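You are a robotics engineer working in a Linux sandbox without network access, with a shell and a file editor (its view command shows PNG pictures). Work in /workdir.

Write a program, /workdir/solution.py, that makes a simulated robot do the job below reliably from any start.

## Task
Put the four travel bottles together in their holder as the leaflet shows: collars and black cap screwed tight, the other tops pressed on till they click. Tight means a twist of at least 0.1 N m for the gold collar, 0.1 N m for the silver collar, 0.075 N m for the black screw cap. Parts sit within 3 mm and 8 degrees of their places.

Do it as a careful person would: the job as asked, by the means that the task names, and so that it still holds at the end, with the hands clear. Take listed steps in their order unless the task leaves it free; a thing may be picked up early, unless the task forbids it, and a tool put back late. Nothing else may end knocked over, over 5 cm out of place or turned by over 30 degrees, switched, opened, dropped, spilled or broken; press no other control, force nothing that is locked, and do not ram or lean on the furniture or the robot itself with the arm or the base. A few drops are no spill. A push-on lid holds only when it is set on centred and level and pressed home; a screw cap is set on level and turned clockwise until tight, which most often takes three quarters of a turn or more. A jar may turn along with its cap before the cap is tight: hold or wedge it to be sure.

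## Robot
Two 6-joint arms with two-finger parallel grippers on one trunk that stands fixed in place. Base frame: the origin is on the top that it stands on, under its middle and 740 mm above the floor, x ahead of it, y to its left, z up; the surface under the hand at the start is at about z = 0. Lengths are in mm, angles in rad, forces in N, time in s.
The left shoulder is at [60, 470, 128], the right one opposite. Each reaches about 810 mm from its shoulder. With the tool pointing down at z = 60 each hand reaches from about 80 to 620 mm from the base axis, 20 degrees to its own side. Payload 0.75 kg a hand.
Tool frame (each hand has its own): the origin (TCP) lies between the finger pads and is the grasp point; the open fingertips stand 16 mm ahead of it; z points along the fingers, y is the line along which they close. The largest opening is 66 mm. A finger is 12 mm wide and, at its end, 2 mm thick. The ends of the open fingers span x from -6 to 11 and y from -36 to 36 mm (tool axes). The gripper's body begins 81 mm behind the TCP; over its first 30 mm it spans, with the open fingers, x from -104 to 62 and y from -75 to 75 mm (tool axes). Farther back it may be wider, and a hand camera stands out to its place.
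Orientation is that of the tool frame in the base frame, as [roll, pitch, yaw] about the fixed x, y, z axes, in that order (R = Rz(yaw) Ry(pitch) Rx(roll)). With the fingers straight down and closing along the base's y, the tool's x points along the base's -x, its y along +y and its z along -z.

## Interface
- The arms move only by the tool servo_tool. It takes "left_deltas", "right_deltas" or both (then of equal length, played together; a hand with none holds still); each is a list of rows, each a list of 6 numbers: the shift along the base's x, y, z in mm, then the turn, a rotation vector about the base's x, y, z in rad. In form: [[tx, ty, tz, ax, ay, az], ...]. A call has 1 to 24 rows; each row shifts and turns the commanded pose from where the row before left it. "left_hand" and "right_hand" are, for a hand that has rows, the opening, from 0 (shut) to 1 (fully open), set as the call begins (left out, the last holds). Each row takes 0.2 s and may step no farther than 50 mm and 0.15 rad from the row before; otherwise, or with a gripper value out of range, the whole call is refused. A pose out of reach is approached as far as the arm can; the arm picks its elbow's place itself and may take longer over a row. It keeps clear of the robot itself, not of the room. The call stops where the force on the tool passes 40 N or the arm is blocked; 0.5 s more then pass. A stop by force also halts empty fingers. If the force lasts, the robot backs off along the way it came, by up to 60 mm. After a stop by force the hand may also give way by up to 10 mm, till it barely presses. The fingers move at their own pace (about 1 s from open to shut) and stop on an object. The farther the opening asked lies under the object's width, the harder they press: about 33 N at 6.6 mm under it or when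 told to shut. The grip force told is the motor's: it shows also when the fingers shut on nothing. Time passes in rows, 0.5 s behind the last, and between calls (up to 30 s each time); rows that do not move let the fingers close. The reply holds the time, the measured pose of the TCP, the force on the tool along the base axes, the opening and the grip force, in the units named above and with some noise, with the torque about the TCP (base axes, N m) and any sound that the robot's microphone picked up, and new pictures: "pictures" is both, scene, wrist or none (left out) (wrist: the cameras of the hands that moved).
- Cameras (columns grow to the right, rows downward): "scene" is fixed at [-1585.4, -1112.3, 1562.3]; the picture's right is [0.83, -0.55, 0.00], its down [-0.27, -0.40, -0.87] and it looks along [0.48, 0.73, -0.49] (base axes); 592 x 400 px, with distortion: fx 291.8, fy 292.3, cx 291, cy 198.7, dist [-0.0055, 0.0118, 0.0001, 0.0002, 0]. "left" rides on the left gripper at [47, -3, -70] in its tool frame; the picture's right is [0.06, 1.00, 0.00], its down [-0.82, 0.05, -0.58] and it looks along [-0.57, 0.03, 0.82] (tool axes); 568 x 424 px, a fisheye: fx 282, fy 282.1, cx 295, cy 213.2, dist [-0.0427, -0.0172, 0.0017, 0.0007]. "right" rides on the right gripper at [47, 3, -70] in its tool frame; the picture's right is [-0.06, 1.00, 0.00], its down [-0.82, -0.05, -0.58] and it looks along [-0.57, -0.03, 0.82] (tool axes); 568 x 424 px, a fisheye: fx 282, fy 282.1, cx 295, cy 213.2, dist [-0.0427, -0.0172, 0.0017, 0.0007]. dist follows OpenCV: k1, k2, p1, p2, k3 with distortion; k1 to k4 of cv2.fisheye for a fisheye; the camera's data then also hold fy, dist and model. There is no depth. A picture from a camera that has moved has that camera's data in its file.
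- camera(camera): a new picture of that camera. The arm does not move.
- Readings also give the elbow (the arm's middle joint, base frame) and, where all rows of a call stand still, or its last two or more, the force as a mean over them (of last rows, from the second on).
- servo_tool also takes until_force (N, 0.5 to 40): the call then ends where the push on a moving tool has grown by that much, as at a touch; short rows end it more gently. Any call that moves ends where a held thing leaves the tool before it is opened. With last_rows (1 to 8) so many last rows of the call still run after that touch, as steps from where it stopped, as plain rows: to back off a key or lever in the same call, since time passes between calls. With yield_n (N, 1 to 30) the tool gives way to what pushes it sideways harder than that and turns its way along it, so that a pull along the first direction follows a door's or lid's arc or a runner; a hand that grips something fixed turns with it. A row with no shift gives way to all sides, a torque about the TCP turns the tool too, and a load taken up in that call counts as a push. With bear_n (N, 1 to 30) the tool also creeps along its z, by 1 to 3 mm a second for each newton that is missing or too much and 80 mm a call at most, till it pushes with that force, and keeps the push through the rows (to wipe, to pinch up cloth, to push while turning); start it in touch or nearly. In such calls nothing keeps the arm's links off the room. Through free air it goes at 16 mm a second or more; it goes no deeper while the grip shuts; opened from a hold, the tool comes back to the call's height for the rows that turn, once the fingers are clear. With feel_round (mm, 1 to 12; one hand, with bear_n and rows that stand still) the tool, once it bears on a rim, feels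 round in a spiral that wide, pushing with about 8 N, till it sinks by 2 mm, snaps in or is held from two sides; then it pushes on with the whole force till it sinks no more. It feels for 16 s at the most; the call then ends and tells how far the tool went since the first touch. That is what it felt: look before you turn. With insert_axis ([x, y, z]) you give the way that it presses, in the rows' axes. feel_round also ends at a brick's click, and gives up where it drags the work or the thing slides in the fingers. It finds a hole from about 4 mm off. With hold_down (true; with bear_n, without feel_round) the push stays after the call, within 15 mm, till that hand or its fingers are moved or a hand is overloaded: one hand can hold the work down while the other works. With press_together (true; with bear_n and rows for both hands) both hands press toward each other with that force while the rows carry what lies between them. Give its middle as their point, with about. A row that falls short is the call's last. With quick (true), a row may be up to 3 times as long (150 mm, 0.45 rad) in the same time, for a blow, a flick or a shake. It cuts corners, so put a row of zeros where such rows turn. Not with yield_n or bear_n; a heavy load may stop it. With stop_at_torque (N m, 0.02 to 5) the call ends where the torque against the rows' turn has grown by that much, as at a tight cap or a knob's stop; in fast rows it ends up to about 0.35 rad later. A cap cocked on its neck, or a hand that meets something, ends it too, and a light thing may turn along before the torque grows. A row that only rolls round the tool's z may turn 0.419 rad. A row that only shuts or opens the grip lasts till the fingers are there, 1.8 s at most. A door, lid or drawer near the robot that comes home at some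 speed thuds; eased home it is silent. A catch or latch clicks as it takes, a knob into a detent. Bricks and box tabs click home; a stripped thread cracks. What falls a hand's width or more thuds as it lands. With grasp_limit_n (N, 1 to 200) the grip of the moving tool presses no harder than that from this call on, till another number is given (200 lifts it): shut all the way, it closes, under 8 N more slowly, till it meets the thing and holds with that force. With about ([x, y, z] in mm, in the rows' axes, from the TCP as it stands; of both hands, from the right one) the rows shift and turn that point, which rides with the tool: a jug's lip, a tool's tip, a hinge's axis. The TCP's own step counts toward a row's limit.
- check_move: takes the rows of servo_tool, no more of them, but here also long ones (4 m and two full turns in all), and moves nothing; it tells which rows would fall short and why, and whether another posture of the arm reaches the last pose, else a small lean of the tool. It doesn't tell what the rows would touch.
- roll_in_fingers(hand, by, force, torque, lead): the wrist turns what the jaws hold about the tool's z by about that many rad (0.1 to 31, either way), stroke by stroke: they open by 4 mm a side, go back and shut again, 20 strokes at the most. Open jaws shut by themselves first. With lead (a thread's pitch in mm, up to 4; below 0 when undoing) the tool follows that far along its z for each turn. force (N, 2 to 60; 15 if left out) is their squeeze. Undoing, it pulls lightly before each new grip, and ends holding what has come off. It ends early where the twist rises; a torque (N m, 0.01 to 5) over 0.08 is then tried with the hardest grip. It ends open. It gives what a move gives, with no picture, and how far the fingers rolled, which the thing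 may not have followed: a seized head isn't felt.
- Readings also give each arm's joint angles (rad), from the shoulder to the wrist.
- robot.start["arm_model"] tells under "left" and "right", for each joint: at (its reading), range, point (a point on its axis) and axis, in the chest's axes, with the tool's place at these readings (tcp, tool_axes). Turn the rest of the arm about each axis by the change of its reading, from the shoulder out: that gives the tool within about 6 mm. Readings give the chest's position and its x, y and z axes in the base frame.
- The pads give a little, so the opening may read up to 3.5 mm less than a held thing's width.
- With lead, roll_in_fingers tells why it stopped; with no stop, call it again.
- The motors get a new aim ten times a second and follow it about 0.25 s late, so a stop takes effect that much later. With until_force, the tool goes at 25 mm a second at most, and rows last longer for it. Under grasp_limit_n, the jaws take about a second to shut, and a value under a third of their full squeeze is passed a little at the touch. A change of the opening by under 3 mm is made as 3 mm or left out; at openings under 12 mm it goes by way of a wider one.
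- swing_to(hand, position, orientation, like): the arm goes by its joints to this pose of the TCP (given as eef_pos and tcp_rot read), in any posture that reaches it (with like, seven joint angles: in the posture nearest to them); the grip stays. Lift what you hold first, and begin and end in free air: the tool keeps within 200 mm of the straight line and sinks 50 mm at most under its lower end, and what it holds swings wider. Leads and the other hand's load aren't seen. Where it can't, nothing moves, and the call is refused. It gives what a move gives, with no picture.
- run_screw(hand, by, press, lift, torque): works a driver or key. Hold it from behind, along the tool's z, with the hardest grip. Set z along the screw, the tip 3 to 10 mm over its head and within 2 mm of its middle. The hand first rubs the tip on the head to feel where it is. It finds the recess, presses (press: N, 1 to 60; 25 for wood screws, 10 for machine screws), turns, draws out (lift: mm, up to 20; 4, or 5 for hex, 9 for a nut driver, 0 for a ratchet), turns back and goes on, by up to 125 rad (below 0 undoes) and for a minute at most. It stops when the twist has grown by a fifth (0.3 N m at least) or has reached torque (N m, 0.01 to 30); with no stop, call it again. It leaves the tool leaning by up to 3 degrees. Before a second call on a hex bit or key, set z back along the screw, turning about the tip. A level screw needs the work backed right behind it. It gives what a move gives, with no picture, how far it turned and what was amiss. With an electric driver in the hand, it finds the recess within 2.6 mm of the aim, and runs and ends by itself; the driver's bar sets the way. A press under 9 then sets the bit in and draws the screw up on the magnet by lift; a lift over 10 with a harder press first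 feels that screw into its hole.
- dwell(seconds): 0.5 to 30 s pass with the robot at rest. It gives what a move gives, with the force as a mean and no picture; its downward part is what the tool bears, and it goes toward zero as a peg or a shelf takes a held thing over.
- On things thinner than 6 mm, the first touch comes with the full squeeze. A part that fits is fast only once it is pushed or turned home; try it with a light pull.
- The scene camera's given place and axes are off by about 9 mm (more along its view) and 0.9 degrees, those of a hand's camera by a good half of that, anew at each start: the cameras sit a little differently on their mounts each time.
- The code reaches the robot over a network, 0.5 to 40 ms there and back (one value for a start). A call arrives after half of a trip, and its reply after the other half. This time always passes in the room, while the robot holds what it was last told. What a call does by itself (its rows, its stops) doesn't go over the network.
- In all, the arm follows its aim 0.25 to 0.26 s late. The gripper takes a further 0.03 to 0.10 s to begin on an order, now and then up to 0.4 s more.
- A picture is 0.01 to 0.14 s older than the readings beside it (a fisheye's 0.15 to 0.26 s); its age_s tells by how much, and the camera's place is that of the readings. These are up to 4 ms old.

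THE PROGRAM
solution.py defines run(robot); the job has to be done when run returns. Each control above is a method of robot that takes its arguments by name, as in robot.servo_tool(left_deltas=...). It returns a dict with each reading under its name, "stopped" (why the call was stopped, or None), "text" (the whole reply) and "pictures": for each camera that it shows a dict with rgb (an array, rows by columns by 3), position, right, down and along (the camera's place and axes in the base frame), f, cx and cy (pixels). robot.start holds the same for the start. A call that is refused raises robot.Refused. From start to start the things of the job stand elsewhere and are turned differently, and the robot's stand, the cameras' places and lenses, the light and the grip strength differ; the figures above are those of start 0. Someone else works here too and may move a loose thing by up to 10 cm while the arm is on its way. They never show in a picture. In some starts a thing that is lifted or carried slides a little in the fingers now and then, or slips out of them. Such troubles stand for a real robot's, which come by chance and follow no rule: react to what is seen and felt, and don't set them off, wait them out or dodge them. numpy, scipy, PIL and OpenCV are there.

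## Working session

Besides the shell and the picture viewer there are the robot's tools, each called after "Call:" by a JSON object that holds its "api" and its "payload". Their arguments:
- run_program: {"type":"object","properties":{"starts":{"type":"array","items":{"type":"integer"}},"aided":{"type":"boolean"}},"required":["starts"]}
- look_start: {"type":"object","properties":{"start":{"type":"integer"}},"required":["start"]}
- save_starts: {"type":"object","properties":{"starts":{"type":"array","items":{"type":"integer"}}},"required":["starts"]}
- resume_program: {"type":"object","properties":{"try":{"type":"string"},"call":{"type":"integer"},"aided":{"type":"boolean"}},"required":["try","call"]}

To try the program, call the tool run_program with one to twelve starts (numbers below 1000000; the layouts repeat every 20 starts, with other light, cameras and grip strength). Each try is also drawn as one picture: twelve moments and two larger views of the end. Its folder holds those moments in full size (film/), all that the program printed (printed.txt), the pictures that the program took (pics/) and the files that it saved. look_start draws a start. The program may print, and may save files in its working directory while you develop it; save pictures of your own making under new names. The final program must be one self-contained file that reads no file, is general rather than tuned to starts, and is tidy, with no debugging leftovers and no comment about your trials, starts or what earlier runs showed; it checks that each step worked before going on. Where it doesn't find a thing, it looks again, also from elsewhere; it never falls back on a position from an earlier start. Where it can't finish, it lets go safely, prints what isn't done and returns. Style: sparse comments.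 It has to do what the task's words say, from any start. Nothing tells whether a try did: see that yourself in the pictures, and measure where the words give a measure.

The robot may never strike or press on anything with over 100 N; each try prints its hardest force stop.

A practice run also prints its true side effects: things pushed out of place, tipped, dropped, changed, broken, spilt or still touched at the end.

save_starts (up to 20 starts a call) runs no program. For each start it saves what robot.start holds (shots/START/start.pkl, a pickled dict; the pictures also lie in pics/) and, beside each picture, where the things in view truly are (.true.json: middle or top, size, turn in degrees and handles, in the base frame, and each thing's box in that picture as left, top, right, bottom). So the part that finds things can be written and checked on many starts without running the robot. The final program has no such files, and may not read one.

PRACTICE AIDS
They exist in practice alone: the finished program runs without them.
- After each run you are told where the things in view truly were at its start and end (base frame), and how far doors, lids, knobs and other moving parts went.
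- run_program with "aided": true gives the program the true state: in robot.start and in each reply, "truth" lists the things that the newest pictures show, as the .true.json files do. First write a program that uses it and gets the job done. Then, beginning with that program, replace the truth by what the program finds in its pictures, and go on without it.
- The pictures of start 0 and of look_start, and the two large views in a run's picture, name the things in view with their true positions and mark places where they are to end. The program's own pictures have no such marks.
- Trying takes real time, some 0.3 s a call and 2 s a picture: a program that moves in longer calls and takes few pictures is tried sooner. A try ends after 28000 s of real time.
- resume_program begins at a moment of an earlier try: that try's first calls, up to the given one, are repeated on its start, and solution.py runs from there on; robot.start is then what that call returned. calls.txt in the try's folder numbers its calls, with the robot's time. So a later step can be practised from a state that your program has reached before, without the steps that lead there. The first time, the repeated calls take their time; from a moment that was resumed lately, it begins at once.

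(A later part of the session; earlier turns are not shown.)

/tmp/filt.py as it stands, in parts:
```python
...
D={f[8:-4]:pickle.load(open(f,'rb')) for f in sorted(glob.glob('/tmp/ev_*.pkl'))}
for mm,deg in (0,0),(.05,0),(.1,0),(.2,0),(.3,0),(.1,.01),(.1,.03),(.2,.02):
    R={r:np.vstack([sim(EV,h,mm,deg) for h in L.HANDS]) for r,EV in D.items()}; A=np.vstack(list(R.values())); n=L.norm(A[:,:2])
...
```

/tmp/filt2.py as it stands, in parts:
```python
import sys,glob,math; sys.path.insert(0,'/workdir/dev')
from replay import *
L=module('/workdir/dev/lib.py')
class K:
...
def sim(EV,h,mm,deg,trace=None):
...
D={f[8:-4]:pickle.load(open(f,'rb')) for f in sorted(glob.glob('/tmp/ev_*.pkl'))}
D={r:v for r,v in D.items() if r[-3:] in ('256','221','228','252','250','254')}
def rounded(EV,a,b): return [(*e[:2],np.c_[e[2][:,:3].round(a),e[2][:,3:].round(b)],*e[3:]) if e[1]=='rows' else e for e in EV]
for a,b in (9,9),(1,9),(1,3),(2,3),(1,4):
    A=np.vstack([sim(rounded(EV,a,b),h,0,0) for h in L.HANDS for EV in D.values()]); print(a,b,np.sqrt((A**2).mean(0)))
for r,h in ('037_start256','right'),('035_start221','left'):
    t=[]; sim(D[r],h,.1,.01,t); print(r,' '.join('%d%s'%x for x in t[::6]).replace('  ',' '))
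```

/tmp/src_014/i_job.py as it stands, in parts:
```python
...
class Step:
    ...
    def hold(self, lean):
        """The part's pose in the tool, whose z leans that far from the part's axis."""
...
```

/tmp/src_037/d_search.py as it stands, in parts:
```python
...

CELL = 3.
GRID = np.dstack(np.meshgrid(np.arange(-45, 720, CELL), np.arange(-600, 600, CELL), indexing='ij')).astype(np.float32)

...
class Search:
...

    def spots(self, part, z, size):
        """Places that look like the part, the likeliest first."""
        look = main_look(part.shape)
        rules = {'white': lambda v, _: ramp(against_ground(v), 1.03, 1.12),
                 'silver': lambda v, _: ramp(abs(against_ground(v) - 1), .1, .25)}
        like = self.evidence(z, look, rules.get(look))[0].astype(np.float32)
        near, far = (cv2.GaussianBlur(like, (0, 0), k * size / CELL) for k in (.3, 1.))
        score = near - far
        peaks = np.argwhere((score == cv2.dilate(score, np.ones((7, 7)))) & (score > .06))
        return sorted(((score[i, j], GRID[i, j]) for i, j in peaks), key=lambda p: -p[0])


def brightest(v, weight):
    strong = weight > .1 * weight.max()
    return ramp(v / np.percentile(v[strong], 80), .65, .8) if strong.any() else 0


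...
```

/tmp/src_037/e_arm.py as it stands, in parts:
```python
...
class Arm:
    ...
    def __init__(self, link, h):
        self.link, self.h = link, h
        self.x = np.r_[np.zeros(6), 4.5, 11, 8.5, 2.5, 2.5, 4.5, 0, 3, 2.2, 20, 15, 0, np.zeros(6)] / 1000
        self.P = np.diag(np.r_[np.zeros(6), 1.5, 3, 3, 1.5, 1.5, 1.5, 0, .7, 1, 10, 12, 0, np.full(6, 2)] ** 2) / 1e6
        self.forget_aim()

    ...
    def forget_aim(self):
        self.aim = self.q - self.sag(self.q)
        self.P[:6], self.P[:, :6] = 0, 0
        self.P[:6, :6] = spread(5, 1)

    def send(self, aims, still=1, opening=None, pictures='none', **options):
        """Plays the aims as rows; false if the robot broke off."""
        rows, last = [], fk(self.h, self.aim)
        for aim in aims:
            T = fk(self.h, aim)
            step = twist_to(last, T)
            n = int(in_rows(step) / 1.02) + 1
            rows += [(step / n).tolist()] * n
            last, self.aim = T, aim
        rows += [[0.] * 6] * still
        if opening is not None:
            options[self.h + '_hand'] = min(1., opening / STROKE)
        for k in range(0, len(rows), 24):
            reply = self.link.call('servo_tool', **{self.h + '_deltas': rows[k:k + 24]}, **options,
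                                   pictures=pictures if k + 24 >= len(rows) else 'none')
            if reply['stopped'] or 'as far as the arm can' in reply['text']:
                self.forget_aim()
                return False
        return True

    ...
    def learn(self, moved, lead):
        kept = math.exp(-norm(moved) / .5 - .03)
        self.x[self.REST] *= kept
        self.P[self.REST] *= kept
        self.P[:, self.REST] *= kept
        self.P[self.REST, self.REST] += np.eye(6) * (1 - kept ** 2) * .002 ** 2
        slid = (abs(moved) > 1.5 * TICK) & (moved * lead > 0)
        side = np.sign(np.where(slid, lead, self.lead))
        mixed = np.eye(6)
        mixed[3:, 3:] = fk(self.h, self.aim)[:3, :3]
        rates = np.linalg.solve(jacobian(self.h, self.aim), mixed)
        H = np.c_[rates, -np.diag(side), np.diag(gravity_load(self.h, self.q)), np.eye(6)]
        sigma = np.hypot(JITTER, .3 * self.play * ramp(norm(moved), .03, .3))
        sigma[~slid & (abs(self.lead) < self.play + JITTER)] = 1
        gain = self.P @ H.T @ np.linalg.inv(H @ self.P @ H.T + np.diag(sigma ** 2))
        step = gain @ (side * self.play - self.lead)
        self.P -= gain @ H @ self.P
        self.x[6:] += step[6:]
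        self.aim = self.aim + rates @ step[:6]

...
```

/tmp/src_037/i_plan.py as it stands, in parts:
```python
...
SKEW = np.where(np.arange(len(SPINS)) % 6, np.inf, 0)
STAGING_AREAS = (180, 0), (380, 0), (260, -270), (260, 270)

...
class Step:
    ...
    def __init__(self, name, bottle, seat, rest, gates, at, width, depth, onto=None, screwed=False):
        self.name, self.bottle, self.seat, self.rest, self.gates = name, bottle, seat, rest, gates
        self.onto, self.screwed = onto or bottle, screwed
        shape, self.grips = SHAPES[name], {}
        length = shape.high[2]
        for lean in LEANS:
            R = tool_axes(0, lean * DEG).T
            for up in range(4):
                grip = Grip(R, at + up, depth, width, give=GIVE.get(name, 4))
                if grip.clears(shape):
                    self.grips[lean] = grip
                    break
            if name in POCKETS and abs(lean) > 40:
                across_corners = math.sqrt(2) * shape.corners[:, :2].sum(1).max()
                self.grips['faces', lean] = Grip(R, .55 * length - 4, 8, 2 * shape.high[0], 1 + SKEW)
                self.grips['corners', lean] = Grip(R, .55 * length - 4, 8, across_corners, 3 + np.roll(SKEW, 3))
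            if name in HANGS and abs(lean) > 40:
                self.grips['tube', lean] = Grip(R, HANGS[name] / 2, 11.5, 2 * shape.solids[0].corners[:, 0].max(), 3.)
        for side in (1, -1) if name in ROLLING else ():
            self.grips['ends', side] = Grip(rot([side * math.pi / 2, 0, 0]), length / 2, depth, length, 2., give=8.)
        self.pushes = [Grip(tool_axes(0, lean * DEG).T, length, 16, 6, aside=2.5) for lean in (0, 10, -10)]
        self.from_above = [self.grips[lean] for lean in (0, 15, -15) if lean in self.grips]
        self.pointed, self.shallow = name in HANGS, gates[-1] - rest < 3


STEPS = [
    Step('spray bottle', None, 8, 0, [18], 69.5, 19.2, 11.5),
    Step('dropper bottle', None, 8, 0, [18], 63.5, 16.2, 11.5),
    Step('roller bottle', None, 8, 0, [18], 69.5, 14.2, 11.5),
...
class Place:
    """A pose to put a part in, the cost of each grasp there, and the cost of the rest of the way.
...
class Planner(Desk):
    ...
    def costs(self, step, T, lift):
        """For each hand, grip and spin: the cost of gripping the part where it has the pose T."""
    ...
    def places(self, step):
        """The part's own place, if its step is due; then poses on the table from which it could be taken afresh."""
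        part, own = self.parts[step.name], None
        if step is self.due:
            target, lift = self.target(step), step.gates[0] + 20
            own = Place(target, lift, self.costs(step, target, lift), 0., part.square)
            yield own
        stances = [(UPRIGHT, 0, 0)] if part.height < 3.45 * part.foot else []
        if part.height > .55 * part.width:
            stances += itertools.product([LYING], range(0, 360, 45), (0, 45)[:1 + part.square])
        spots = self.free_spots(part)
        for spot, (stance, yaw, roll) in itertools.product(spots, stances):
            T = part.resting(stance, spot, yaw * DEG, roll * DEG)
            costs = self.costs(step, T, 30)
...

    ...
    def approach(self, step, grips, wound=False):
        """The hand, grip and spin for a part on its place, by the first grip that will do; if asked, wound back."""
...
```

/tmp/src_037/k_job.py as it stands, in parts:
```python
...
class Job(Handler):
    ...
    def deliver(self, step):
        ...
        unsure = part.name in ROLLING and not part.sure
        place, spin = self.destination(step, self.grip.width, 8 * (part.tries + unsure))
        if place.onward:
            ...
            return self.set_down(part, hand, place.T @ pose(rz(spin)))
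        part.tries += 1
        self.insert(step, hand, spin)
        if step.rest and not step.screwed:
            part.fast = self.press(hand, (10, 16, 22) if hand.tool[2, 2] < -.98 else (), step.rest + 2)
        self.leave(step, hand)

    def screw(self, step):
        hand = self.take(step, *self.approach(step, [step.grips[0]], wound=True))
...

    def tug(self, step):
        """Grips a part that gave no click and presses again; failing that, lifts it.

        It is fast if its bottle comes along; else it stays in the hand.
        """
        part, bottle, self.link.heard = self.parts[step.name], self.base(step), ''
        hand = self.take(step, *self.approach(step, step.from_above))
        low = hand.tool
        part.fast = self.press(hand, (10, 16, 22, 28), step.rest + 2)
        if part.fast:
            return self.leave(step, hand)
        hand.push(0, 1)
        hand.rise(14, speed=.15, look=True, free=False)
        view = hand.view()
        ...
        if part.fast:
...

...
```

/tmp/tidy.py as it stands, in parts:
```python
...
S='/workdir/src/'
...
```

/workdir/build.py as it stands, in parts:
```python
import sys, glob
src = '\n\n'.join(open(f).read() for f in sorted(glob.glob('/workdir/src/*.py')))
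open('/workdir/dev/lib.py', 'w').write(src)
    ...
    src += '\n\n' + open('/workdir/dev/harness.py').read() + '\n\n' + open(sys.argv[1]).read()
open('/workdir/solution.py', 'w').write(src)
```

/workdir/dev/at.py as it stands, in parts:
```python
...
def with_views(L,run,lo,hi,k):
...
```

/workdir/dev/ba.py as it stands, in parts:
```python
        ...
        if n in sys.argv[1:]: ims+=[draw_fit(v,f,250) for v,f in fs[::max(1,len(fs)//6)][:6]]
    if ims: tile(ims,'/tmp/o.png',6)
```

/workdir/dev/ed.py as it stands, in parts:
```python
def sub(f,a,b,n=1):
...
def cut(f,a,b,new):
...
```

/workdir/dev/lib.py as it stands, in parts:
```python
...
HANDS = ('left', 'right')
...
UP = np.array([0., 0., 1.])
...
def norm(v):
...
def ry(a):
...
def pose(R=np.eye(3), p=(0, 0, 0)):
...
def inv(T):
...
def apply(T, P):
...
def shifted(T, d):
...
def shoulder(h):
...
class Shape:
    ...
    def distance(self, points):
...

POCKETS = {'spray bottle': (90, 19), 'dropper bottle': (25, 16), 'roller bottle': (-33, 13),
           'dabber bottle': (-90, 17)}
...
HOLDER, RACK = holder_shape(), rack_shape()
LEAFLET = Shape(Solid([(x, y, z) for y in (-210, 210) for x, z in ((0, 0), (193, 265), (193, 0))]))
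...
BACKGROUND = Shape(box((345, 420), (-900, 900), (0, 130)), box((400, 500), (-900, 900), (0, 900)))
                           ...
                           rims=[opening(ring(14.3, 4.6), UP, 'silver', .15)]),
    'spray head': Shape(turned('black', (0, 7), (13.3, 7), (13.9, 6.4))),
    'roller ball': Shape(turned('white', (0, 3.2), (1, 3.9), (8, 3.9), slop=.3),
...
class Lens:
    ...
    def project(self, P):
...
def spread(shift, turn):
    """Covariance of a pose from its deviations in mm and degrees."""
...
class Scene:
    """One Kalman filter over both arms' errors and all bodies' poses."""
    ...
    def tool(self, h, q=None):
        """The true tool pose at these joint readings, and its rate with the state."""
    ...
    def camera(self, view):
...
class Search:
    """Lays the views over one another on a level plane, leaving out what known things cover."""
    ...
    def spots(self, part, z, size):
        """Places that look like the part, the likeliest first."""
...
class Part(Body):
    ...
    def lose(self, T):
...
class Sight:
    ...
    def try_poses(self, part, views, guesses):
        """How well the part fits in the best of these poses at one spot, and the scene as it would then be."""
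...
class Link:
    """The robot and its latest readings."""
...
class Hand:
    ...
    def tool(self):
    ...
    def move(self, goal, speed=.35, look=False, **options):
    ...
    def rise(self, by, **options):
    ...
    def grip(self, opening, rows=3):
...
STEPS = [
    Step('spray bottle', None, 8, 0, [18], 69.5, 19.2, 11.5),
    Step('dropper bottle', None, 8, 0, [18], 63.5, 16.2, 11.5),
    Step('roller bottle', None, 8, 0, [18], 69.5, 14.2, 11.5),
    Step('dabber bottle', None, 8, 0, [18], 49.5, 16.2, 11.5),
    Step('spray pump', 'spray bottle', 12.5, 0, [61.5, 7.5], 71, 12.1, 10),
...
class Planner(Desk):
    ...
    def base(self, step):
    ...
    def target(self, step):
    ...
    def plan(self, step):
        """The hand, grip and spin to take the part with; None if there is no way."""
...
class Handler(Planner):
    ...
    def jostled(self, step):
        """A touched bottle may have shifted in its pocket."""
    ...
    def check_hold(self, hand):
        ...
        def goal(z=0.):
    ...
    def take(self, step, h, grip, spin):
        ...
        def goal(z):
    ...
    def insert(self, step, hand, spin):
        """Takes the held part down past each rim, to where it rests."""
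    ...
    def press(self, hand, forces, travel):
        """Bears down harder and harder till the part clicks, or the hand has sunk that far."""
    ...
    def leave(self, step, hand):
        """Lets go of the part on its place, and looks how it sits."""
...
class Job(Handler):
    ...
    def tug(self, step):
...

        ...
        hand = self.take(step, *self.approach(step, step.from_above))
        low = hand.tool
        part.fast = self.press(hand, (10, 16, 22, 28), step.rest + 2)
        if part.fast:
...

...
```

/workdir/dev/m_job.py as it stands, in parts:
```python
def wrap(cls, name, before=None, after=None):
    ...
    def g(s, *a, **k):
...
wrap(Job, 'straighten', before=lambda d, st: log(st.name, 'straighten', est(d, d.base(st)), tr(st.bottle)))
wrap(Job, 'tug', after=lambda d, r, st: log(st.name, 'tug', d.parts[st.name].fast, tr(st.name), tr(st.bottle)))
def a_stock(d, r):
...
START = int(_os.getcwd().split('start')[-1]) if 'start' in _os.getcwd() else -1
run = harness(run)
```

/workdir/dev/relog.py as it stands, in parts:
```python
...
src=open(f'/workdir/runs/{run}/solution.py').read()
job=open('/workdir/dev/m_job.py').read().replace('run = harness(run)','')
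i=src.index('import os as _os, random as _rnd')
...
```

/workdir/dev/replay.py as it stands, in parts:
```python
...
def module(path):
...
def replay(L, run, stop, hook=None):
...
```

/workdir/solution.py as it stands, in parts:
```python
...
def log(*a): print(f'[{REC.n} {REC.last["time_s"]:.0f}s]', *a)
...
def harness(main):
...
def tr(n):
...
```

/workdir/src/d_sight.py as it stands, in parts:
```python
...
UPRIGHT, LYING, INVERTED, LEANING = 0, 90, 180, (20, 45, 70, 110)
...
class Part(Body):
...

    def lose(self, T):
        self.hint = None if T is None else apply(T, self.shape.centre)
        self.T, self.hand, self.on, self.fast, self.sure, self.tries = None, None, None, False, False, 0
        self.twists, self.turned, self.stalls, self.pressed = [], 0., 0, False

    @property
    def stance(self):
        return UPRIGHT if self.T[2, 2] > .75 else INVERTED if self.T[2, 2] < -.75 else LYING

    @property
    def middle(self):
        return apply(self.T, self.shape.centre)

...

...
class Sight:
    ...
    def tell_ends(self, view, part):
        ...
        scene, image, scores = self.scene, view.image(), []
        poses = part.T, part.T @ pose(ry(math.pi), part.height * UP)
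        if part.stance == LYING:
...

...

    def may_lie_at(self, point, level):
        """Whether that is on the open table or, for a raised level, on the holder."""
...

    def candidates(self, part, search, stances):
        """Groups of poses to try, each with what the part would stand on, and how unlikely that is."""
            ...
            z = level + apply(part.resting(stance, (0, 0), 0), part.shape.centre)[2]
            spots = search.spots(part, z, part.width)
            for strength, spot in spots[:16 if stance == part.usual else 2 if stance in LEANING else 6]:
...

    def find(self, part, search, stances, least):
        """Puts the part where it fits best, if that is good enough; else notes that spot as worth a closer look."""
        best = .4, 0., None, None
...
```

```bash
cd /workdir && python - <<'E'
s=open('/tmp/filt.py').read(); s=s[:s.index('for mm,deg in')]
s+='''
def rounded(EV,a,b): return [(*e[:2],np.c_[e[2][:,:3].round(a),e[2][:,3:].round(b)],*e[3:]) if e[1]=='rows' else e for e in EV]
for b,mm,deg in (9,0,0),(4,0,0),(9,.03,0),(9,.03,.005),(9,.06,.01):
    A=np.vstack([sim(rounded(EV,1,b),h,mm,deg) for h in L.HANDS for EV in D.values()]); print(b,mm,deg,np.sqrt((A**2).mean(0)).round(3).tolist(),np.percentile(L.norm(A[:,:2]),[50,90,99]))
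'''
open('/tmp/filt2.py','w').write(s)
E
timeout 300 python /tmp/filt2.py; cat > /tmp/fallen.py <<'E'
import sys; sys.path.insert(0,'/workdir/dev')
from at import *
import cv2
L=module('/workdir/dev/lib.py')
job,V=with_views(L,'037_start256',504,534,11); sc=job.scene; p=job.parts['spray head']; p.lose(None); pt=job.parts['spray bottle'].T[:3,3]*[1,1,0]+[-10,-27,36]
ims=[]
for v in sorted(V,key=lambda v:L.norm(sc.camera(v)[0][:3,3]-pt))[:10]:
    P=L.apply(L.inv(sc.camera(v)[0]),pt); uv=v.lens.project(P); r=int(45*282/L.norm(P))
    im=cv2.resize(cv2.getRectSubPix(v.rgb,(2*r,2*r),tuple(map(float,uv))),(200,200),interpolation=cv2.INTER_CUBIC); cv2.putText(im,'%d %d'%(v.idx,L.norm(P)),(2,12),0,.45,(255,255,0)); ims.append(im)
cv2.imwrite('/tmp/o.png',np.vstack([np.hstack(ims[:5]),np.hstack(ims[5:])])[...,::-1])
st=L.STEPS[11]; p.home=L.shifted(job.target(st),6*L.UP),job.base(st); S=L.Search(sc,V)
print(pt); print([(round(float(a),2),b.tolist()) for a,b in S.spots(p,33,14)[:8]])
E
python /tmp/fallen.py
```

```text
9 0 0 [0.533, 0.626, 1.502] [0.61 1.29 2.03]
4 0 0 [0.534, 0.628, 1.505] [0.62 1.29 2.06]
9 0.03 0 [0.537, 0.617, 1.499] [0.62 1.27 1.99]
9 0.03 0.005 [0.535, 0.614, 1.497] [0.61 1.26 1.95]
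9 0.06 0.01 [0.539, 0.615, 1.5] [0.61 1.27 1.93]
[282.58 -73.63  36.  ]
[(0.5, [-45.0, -519.0]), (0.49, [-45.0, 462.0]), (0.48, [-45.0, -465.0]), (0.48, [-30.0, 405.0]), (0.48, [573.0, 159.0]), (0.45, [-45.0, -495.0]), (0.45, [120.0, 375.0]), (0.45, [165.0, 465.0])]
```

View /tmp/o.png

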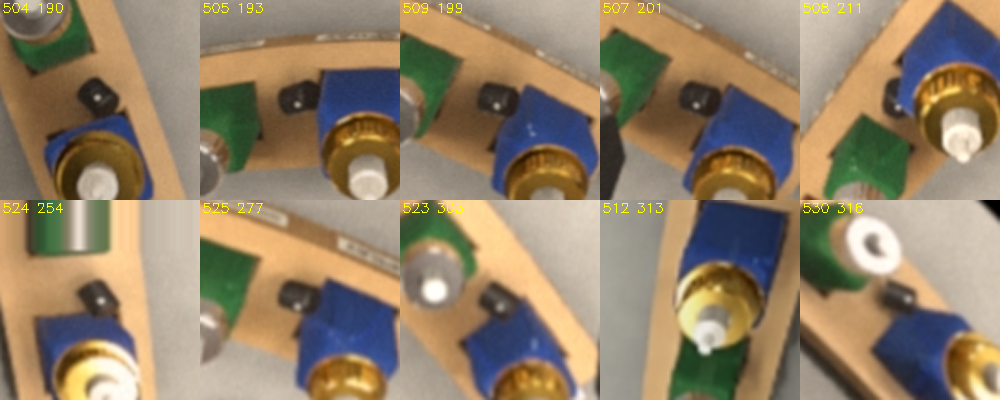

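```bash
cd /workdir && cat > /tmp/e3.py <<'E'
import sys; sys.path.insert(0,'/workdir/dev')
from ed import *
S='/workdir/src/'
cut(S+'d_sight.py',"    def may_lie_at(self","    def candidates(self",'''    def may_lie_at(self, spots, level):
        """Which of the spots are on the open table or, for a raised level, on the holder."""
        points = np.c_[spots, np.full(len(spots), 15)]
        if level:
            return HOLDER.distance(apply(inv(self.holder.T), points)) < 2
        clear = (spots[:, 0] > TABLE_EDGE) & (spots[:, 0] < self.holder.T[0, 3] + BACKGROUND.low[0])
        for h in HANDS:
            clear &= norm(spots - shoulder(h)[:2]) > 135
        return clear & (self.leaflet.T is None or LEAFLET.distance(apply(inv(self.leaflet.T), points)) > 15)

''')
cut(S+'d_sight.py',"            spots = search.spots(part, z, part.width)","\n    def find(self",'''            spots, strengths = search.spots(part, z)
            possible = np.nonzero(self.may_lie_at(spots, level))[0]
            for k in possible[:2 if level or stance in LEANING else 12 if stance == part.usual else 6]:
                if strengths[k] > .35 * strengths[possible[0]]:
                    guesses = [(shifted(T, level * UP), doubt) for T, doubt in part.guesses(stance, spots[k])]
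                    yield guesses, None, .12 * (stance == INVERTED) + .08 * (stance in LEANING)
''')
sub(S+'d_search.py',"CELL = 3.\n","CELL, TABLE_EDGE = 3., -25.\n")
sub(S+'d_search.py','''    def spots(self, part, z, size):
        """Places that look like the part, the likeliest first."""''','''    def spots(self, part, z):
        """Places that look like the part, the likeliest first, and how strongly they do."""''')
sub(S+'d_search.py',"k * size / CELL","k * part.width / CELL")
cut(S+'d_search.py',"        peaks = np.argwhere(","\n\ndef brightest",'''        peaks = (score == cv2.dilate(score, np.ones((7, 7)))) & (score > .06)
        order = np.argsort(-score[peaks])
        return GRID[peaks][order], score[peaks][order]
''')
sub(S+'d_sight.py','''        self.hint = None if T is None else apply(T, self.shape.centre)
''','''        self.strayed = T is not None
        self.hint = apply(T, self.shape.centre) if self.strayed else None
''')
sub(S+'d_sight.py','''    @property
    def stances(self):''','''    @property
    def flipped(self):
        return self.T @ pose(ry(math.pi), self.height * UP)

    @property
    def stances(self):''')
sub(S+'d_sight.py',"poses = part.T, part.T @ pose(ry(math.pi), part.height * UP)","poses = part.T, part.flipped")

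sub(S+'e_arm.py',"        self.link, self.h = link, h\n","        self.link, self.h, self.unsent = link, h, np.zeros(3)\n")
sub(S+'e_arm.py',"            rows += [(step / n).tolist()] * n\n","            rows += [self.row(step / n) for _ in range(n)]\n")
sub(S+'e_arm.py',"    def send(self",'''    def row(self, step):
        """The robot takes shifts in tenths of a millimetre, so what is left over goes into the next row."""
        shift = self.unsent + step[:3]
        self.unsent = shift - shift.round(1)
        return np.r_[shift.round(1), step[3:]].tolist()

    def send(self''')
sub(S+'e_arm.py',"        slid = (abs(moved)","        self.P[self.COMMAND, self.COMMAND] += spread(.06, .01)\n        slid = (abs(moved)")
sub(S+'e_arm.py',"""        self.P[:6], self.P[:, :6] = 0, 0
        self.P[:6, :6] = spread(5, 1)""","""        self.P[self.COMMAND], self.P[:, self.COMMAND] = 0, 0
        self.P[self.COMMAND, self.COMMAND] = spread(5, 1)""")

sub(S+'i_plan.py',"STAGING_AREAS =","PLUMB = -.98\nSTAGING_AREAS =")
sub(S+'i_plan.py',"gates[-1] - rest < 3\n",'''gates[-1] - rest < 3

    def slant_cost(self, hold):
        """A part that barely engages is pressed home before it is let go, which takes a grip from straight above."""
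        return 12. * (self.shallow and hold[2, 2] > PLUMB)
''')
sub(S+'i_plan.py',"""            own = Place(target, lift, self.costs(step, target, lift), 0., part.square)
""","""            slants = [[step.slant_cost(grip.T)] for grip in step.grips.values()]
            own = Place(target, lift, self.costs(step, target, lift) + slants, 0., part.square)
""")
sub(S+'k_job.py',"8 * (part.tries + unsure))","8 * (part.tries + unsure) + step.slant_cost(part.T))")
cut(S+'k_job.py',"        if step.rest and not step.screwed:\n            part.fast = self.press","        self.leave(step, hand)\n\n    def screw",'''        if step.rest and not step.screwed and hand.tool[2, 2] < PLUMB:
            if step.shallow:
                return self.press_or_lift(step, hand)
            self.press(hand, (10, 16, 22), step.rest + 2)
        part.fast = not step.screwed and 'snap' in self.link.heard
''')
cut(S+'k_job.py',"    def tug(self","        part.fast = self.press(hand, (10, 16, 22, 28), step.rest + 2)",'''    def tug(self, step):
        """Grips a part that gave no click, to press it again."""
        self.link.heard = ''
        self.press_or_lift(step, self.take(step, *self.approach(step, step.from_above)))

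    def press_or_lift(self, step, hand):
        """Presses the gripped part home; failing a click, lifts it.

        It is fast if its bottle comes along. Else it stays in the hand; if it has strayed and its ends look alike,
        it is taken to be upside down.
        """
        part, bottle, low = self.parts[step.name], self.base(step), hand.tool
''')
sub(S+'k_job.py',"""            part.tries += 1
            hand.rise(step.gates[0] + 10, free=False)
""","""            part.tries += 1
            self.bumped = True
            self.jostled(step)
            if step.shallow and part.strayed:
                part.T = part.flipped
            hand.rise(step.gates[0] + 10, free=False)
""")
E
python /tmp/e3.py && python build.py && awk 'length>120 {print FILENAME":"FNR}' src/*.py; python /tmp/unused.py; sed -n '/def deliver/,/def screw/p;/def press_or_lift/,/def recover/p' src/k_job.py
```

```text
unused []
    def deliver(self, step):
        part = self.parts[step.name]
        hand = self.hands[part.hand]
        self.check_hold(hand)
        unsure = part.name in ROLLING and not part.sure
        place, spin = self.destination(step, self.grip.width, 8 * (part.tries + unsure) + step.slant_cost(part.T))
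        if place.onward:
            part.sure, part.tries = part.sure and not part.tries, 0
            return self.set_down(part, hand, place.T @ pose(rz(spin)))
        part.tries += 1
        self.insert(step, hand, spin)
        if step.rest and not step.screwed and hand.tool[2, 2] < PLUMB:
            if step.shallow:
                return self.press_or_lift(step, hand)
            self.press(hand, (10, 16, 22), step.rest + 2)
        part.fast = not step.screwed and 'snap' in self.link.heard
        self.leave(step, hand)

    def screw(self, step):
    def press_or_lift(self, step, hand):
        """Presses the gripped part home; failing a click, lifts it.

        It is fast if its bottle comes along. Else it stays in the hand; if it has strayed and its ends look alike,
        it is taken to be upside down.
        """
        part, bottle, low = self.parts[step.name], self.base(step), hand.tool
        part.fast = self.press(hand, (10, 16, 22, 28), step.rest + 2)
        if part.fast:
            return self.leave(step, hand)
        hand.push(0, 1)
        hand.rise(14, speed=.15, look=True, free=False)
        view = hand.view()
        image, standing, qualities = view.image(), bottle.T, []
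        for share in (1, .6, 0):
            bottle.T = shifted(standing, share * (hand.tool[:3, 3] - low[:3, 3]))
            qualities.append(self.scene.fit(view, image, bottle, spread(.7, 1.5)).quality)
        part.pressed, part.fast = False, max(qualities) > qualities[-1]
        if part.fast:
            hand.ease(low, free=False)
            hand.push(5, 2)
            self.leave(step, hand)
        else:
            part.tries += 1
            self.bumped = True
            self.jostled(step)
            if step.shallow and part.strayed:
                part.T = part.flipped
            hand.rise(step.gates[0] + 10, free=False)

    def recover(self, trouble):
```

```bash
cd /workdir && cat > /tmp/e4.py <<'E'
import sys; sys.path.insert(0,'/workdir/dev')
from ed import *
S='/workdir/src/'
cut(S+'k_job.py',"        if step.rest and not step.screwed and hand.tool","        self.leave(step, hand)\n\n    def screw",'''        plumb = hand.tool[2, 2] < PLUMB
        if step.shallow and plumb:
            return self.press_or_lift(step, hand)
        if step.rest and not step.screwed:
            part.fast = self.press(hand, (10, 16, 22) if plumb else (), step.rest + 2)
''')
sub(S+'k_job.py',"        part, bottle, low = self.parts[step.name], self.base(step), hand.tool\n","        part, bottle = self.parts[step.name], self.base(step)\n")
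sub(S+'k_job.py',"        hand.rise(14, speed=.15","        low = hand.tool\n        hand.rise(14, speed=.15")
s=open('/workdir/dev/m_job.py').read()
s=s.replace("wrap(Job, 'tug', after","""_fit = Scene.fit
def fit(s, view, image, body, noise=0.):
    r = _fit(s, view, image, body, noise)
    if _sys._getframe(1).f_code.co_name == 'press_or_lift': log('   along? %.2f %d' % (r.quality, r.count), tr(body.name))
    return r
Scene.fit = fit
wrap(Job, 'tug', after""")
open('/workdir/dev/m_job.py','w').write(s)
s=s.replace("run = harness(run)",'''MODE = {256: '', 260: 'miss', 261: 'miss', 263: 'deaf', 264: 'flip', 265: 'drop', 267: 'drop'}.get(START, '')
STEPS[:] = [s for s in STEPS if s.name in ('spray bottle', 'dropper bottle', 'spray pump', 'gold collar', 'spray head', 'blue cap')]
DONE = []
_peck = Job.peck
def peck(d, step, hand, goal, gate, ahead, across):
    if step.shallow and not DONE and MODE in ('miss', 'drop'):
        DONE.append(1); log('INJECT', MODE); ahead, across = {260: (4, 0), 261: (0, 5), 265: (0, 0), 267: (0, 0)}[START]
        if MODE == 'drop':
            hand.move(shifted(goal(gate + 10), np.array([0, -24, 0.]))); hand.move(shifted(goal(gate - 15), np.array([0, -30, 0.])), free=False); hand.grip(22); hand.rise(30); hand.grip(0, 5); d.check_hold(hand)
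    return _peck(d, step, hand, goal, gate, ahead, across)
Job.peck = peck
_call = Link.call
def call(s, c, **k):
    r = _call(s, c, **k)
    if MODE == 'deaf' and DONE == ['deaf']: s.heard = ''
    return r
Link.call = call
def before(d, st):
    p = d.parts[st.name]
    if st.shallow and MODE == 'flip': p.T = p.flipped; p.strayed = True; log('INJECT flip')
    if MODE == 'deaf': DONE[:] = ['deaf'] * st.shallow
wrap(Job, 'carry_out', before=before)
run = harness(run)''')
open('/workdir/dev/m_head.py','w').write(s)
E
python /tmp/e4.py && python build.py dev/m_head.py && cat > /tmp/f2.py <<'E'
import sys,time; sys.path.insert(0,'/workdir/dev')
from at import *
L=module('/workdir/dev/lib.py')
for hi in (509,534):
    job,V=with_views(L,'037_start256',506,hi,11); sc=job.scene; p=job.parts['spray head']; p.lose(None)
    st=L.STEPS[11]; p.home=L.shifted(job.target(st),6*L.UP),job.base(st); S=L.Search(sc,V); t=time.time()
    R=sorted([(round(job.sight.try_poses(p,V,g)[0],2),L.apply(g[0][0],p.shape.centre).round().tolist(),round(g[0][0][2,2],1)) for g,on,pen in job.sight.candidates(p,S,p.stances)],reverse=True)
    print(len(R),round(time.time()-t),str(R[:6]).replace('np.float64',''))
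    if job.sight.find(p,S,p.stances,.62): print(p.middle,p.T[:3,2]); g=job.plan(st); print(g and (g[0],[k for k,v in st.grips.items() if v is g[1]]))
E
python /tmp/f2.py; python /tmp/margin.py 037_start258 037_start240 035_start222 037_start259 2>&1 | grep -v diverged; mkdir -p /tmp/w/start264 && cd /tmp/w/start264 && python - <<'E'
import sys; sys.path.insert(0,'/workdir/dev')
from replay import *
L=module('/workdir/solution.py'); o=sys.stdout
replay(L,'035_start222',45); sys.stdout=o
print(open('out.txt').read()[-500:])
E
```

```text
34 3 [((0.3), [363.0, -315.0, 7.0], (1.0)), ((0.19), [315.0, -3.0, 9.0], (0.3)), ((0.17), [315.0, -3.0, 9.0], (-0.3)), ((0.13), [315.0, -3.0, 10.0], (0.7)), ((0.11), [315.0, -3.0, 7.0], (0.0)), ((0.07), [315.0, -3.0, 9.0], (0.9))]
34 9 [((0.48), [378.0, -393.0, 7.0], (1.0)), ((0.44), [378.0, -363.0, 7.0], (1.0)), ((0.42), [378.0, -444.0, 7.0], (-1.0)), ((0.41), [378.0, -462.0, 7.0], (1.0)), ((0.41), [375.0, -480.0, 7.0], (1.0)), ((0.41), [375.0, -480.0, 7.0], (-1.0))]
037_start258 black screw cap 0.94/0.59 [ 279. -282.]; silver collar 0.91/0.64 black screw cap; spray head 0.77/0.60 [ 225. -141.]
037_start240 gold collar 0.65/0.00 ; silver collar 0.87/0.57 [306.  57.]
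035_start222 silver collar 0.92/0.60 dabber bottle; spray head 0.89/0.57 black screw cap; roller ball 0.83/0.59 [116. -36.]
037_start259 silver collar 0.87/0.57 [216. 153.]
diverged at 1
[26 77s] stock [236.  17.] True 91 93 94 94 88 93 94 94 92 89 83 90 89 92
[26 77s] spray bottle take left 0 [120 190 z-0 tilt0] (124 193 z0 yaw160 tilt0)
[38 110s]   left  [ 0.4 -0.5 -0. ] (240 109 z8 yaw179 tilt0) None
[38 110s] dropper bottle take left -15 [118 -9 z-0 tilt0] (123 -6 z0 yaw22 tilt0)
```

```bash
cd /workdir && wc -l src/*.py && cat /tmp/f2.py && cat src/d_search.py
```

```text
   156 src/a_geo.py
   107 src/b_shapes.py
    70 src/b_things.py
   202 src/c_view.py
   197 src/d_scene.py
    87 src/d_search.py
   250 src/d_sight.py
   164 src/e_arm.py
    69 src/f_room.py
   142 src/g_hand.py
    68 src/h_desk.py
   200 src/i_plan.py
   226 src/j_handle.py
   291 src/k_job.py
  2229 total
import sys,time; sys.path.insert(0,'/workdir/dev')
from at import *
L=module('/workdir/dev/lib.py')
for hi in (509,534):
    job,V=with_views(L,'037_start256',506,hi,11); sc=job.scene; p=job.parts['spray head']; p.lose(None)
    st=L.STEPS[11]; p.home=L.shifted(job.target(st),6*L.UP),job.base(st); S=L.Search(sc,V); t=time.time()
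    R=sorted([(round(job.sight.try_poses(p,V,g)[0],2),L.apply(g[0][0],p.shape.centre).round().tolist(),round(g[0][0][2,2],1)) for g,on,pen in job.sight.candidates(p,S,p.stances)],reverse=True)
    print(len(R),round(time.time()-t),str(R[:6]).replace('np.float64',''))
    if job.sight.find(p,S,p.stances,.62): print(p.middle,p.T[:3,2]); g=job.plan(st); print(g and (g[0],[k for k,v in st.grips.items() if v is g[1]]))
# ---------------------------------------------------------------- finding things

CELL, TABLE_EDGE = 3., -25.
GRID = np.dstack(np.meshgrid(np.arange(-45, 720, CELL), np.arange(-600, 600, CELL), indexing='ij')).astype(np.float32)


def main_look(shape):
    return LOOK_NAMES[int(np.median(shape.edges[:, 14]))]


class Search:
    """Lays the views over one another on a level plane, leaving out what known things cover."""

    def __init__(self, scene, views):
        self.scene, self.views = scene, views
        self.cameras = [scene.camera(view)[0] for view in views]
        self.rays = {view.h: view.lens.rays(3) for view in views}
        self.free = []
        for view, camera in zip(views, self.cameras):
            self.free.append(np.ones(self.rays[view.h].shape[:2], np.uint8))
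            for shape, T in scene.others(view) + [(shape, inv(camera) @ T) for shape, T in STANDING]:
                self.cover(len(self.free) - 1, shape, T)

    def cover(self, i, shape, T):
        rays = self.rays[self.views[i].h]
        self.free[i] &= np.isinf(crossings(shape, T, rays.reshape(-1, 3), 3.)).reshape(rays.shape[:2])

    def exclude(self, body):
        for i, camera in enumerate(self.cameras):
            self.cover(i, body.shape, inv(camera) @ body.T)

    def layers(self, z):
        for view, camera, free in zip(self.views, self.cameras, self.free):
            into = inv(camera).astype(np.float32)
            P = GRID @ into[:3, :2].T + (into[:3, 2] * np.float32(z) + into[:3, 3])
            uv = view.lens.project(P)
            weight = view.lens.shows(uv) * sample(free, uv / 3, cv2.INTER_NEAREST) * (norm(P) / 300) ** -3
            yield to_hsv(sample(view.rgb, uv) / view.grey), weight

    def evidence(self, z, look, rule=None):
        """How much each cell looks like `look`, and how well it is seen."""
        total, seen = 0, 0
        for hsv, weight in self.layers(z):
            like = likeness(hsv, LOOKS[look])
            if rule:
                like = like * rule(hsv[..., 2], like * weight)
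            total, seen = total + like * weight, seen + weight
        return total / (seen + .02), seen / (seen + .05)

    def fixture(self, body, scales=(1.,)):
        """The best match of the body's plan view: score, pose, scale."""
        z, look, rectangles = PLANS[body.name]
        like, seen = self.evidence(z, look, brightest if look == 'wood' else lambda v, _: ramp(v, 1.05, 1.2))
        field, best = ((2 * like - 1) * seen).astype(np.float32), (-np.inf,)
        x, y = np.meshgrid(np.arange(-70, 71, CELL), np.arange(-240, 241, CELL), indexing='ij')
        for yaw in np.arange(-10, 11, 2) * DEG:
            for scale in scales:
                u, v = (x * math.cos(yaw) + y * math.sin(yaw)) / scale, (y * math.cos(yaw) - x * math.sin(yaw)) / scale
                plan = np.zeros(x.shape, np.float32)
                for cx, cy, hx, hy, weight in rectangles:
                    plan[(abs(u - cx) < hx) & (abs(v - cy) < hy)] = weight
                score = cv2.filter2D(field, -1, plan / abs(plan).sum(), borderType=cv2.BORDER_CONSTANT)
                if score.max() > best[0]:
                    spot = GRID[np.unravel_index(score.argmax(), score.shape)]
                    best = score.max(), pose(rz(yaw), [*spot, 0]), scale
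        return best

    def spots(self, part, z):
        """Places that look like the part, the likeliest first, and how strongly they do."""
        look = main_look(part.shape)
        rules = {'white': lambda v, _: ramp(against_ground(v), 1.03, 1.12),
                 'silver': lambda v, _: ramp(abs(against_ground(v) - 1), .1, .25)}
        like = self.evidence(z, look, rules.get(look))[0].astype(np.float32)
        near, far = (cv2.GaussianBlur(like, (0, 0), k * part.width / CELL) for k in (.3, 1.))
        score = near - far
        peaks = (score == cv2.dilate(score, np.ones((7, 7)))) & (score > .06)
        order = np.argsort(-score[peaks])
        return GRID[peaks][order], score[peaks][order]


def brightest(v, weight):
    strong = weight > .1 * weight.max()
    return ramp(v / np.percentile(v[strong], 80), .65, .8) if strong.any() else 0


def against_ground(v):
    return v * 128 / np.maximum(cv2.medianBlur(np.clip(v * 128, 0, 255).astype(np.uint8), 19), 1)
```

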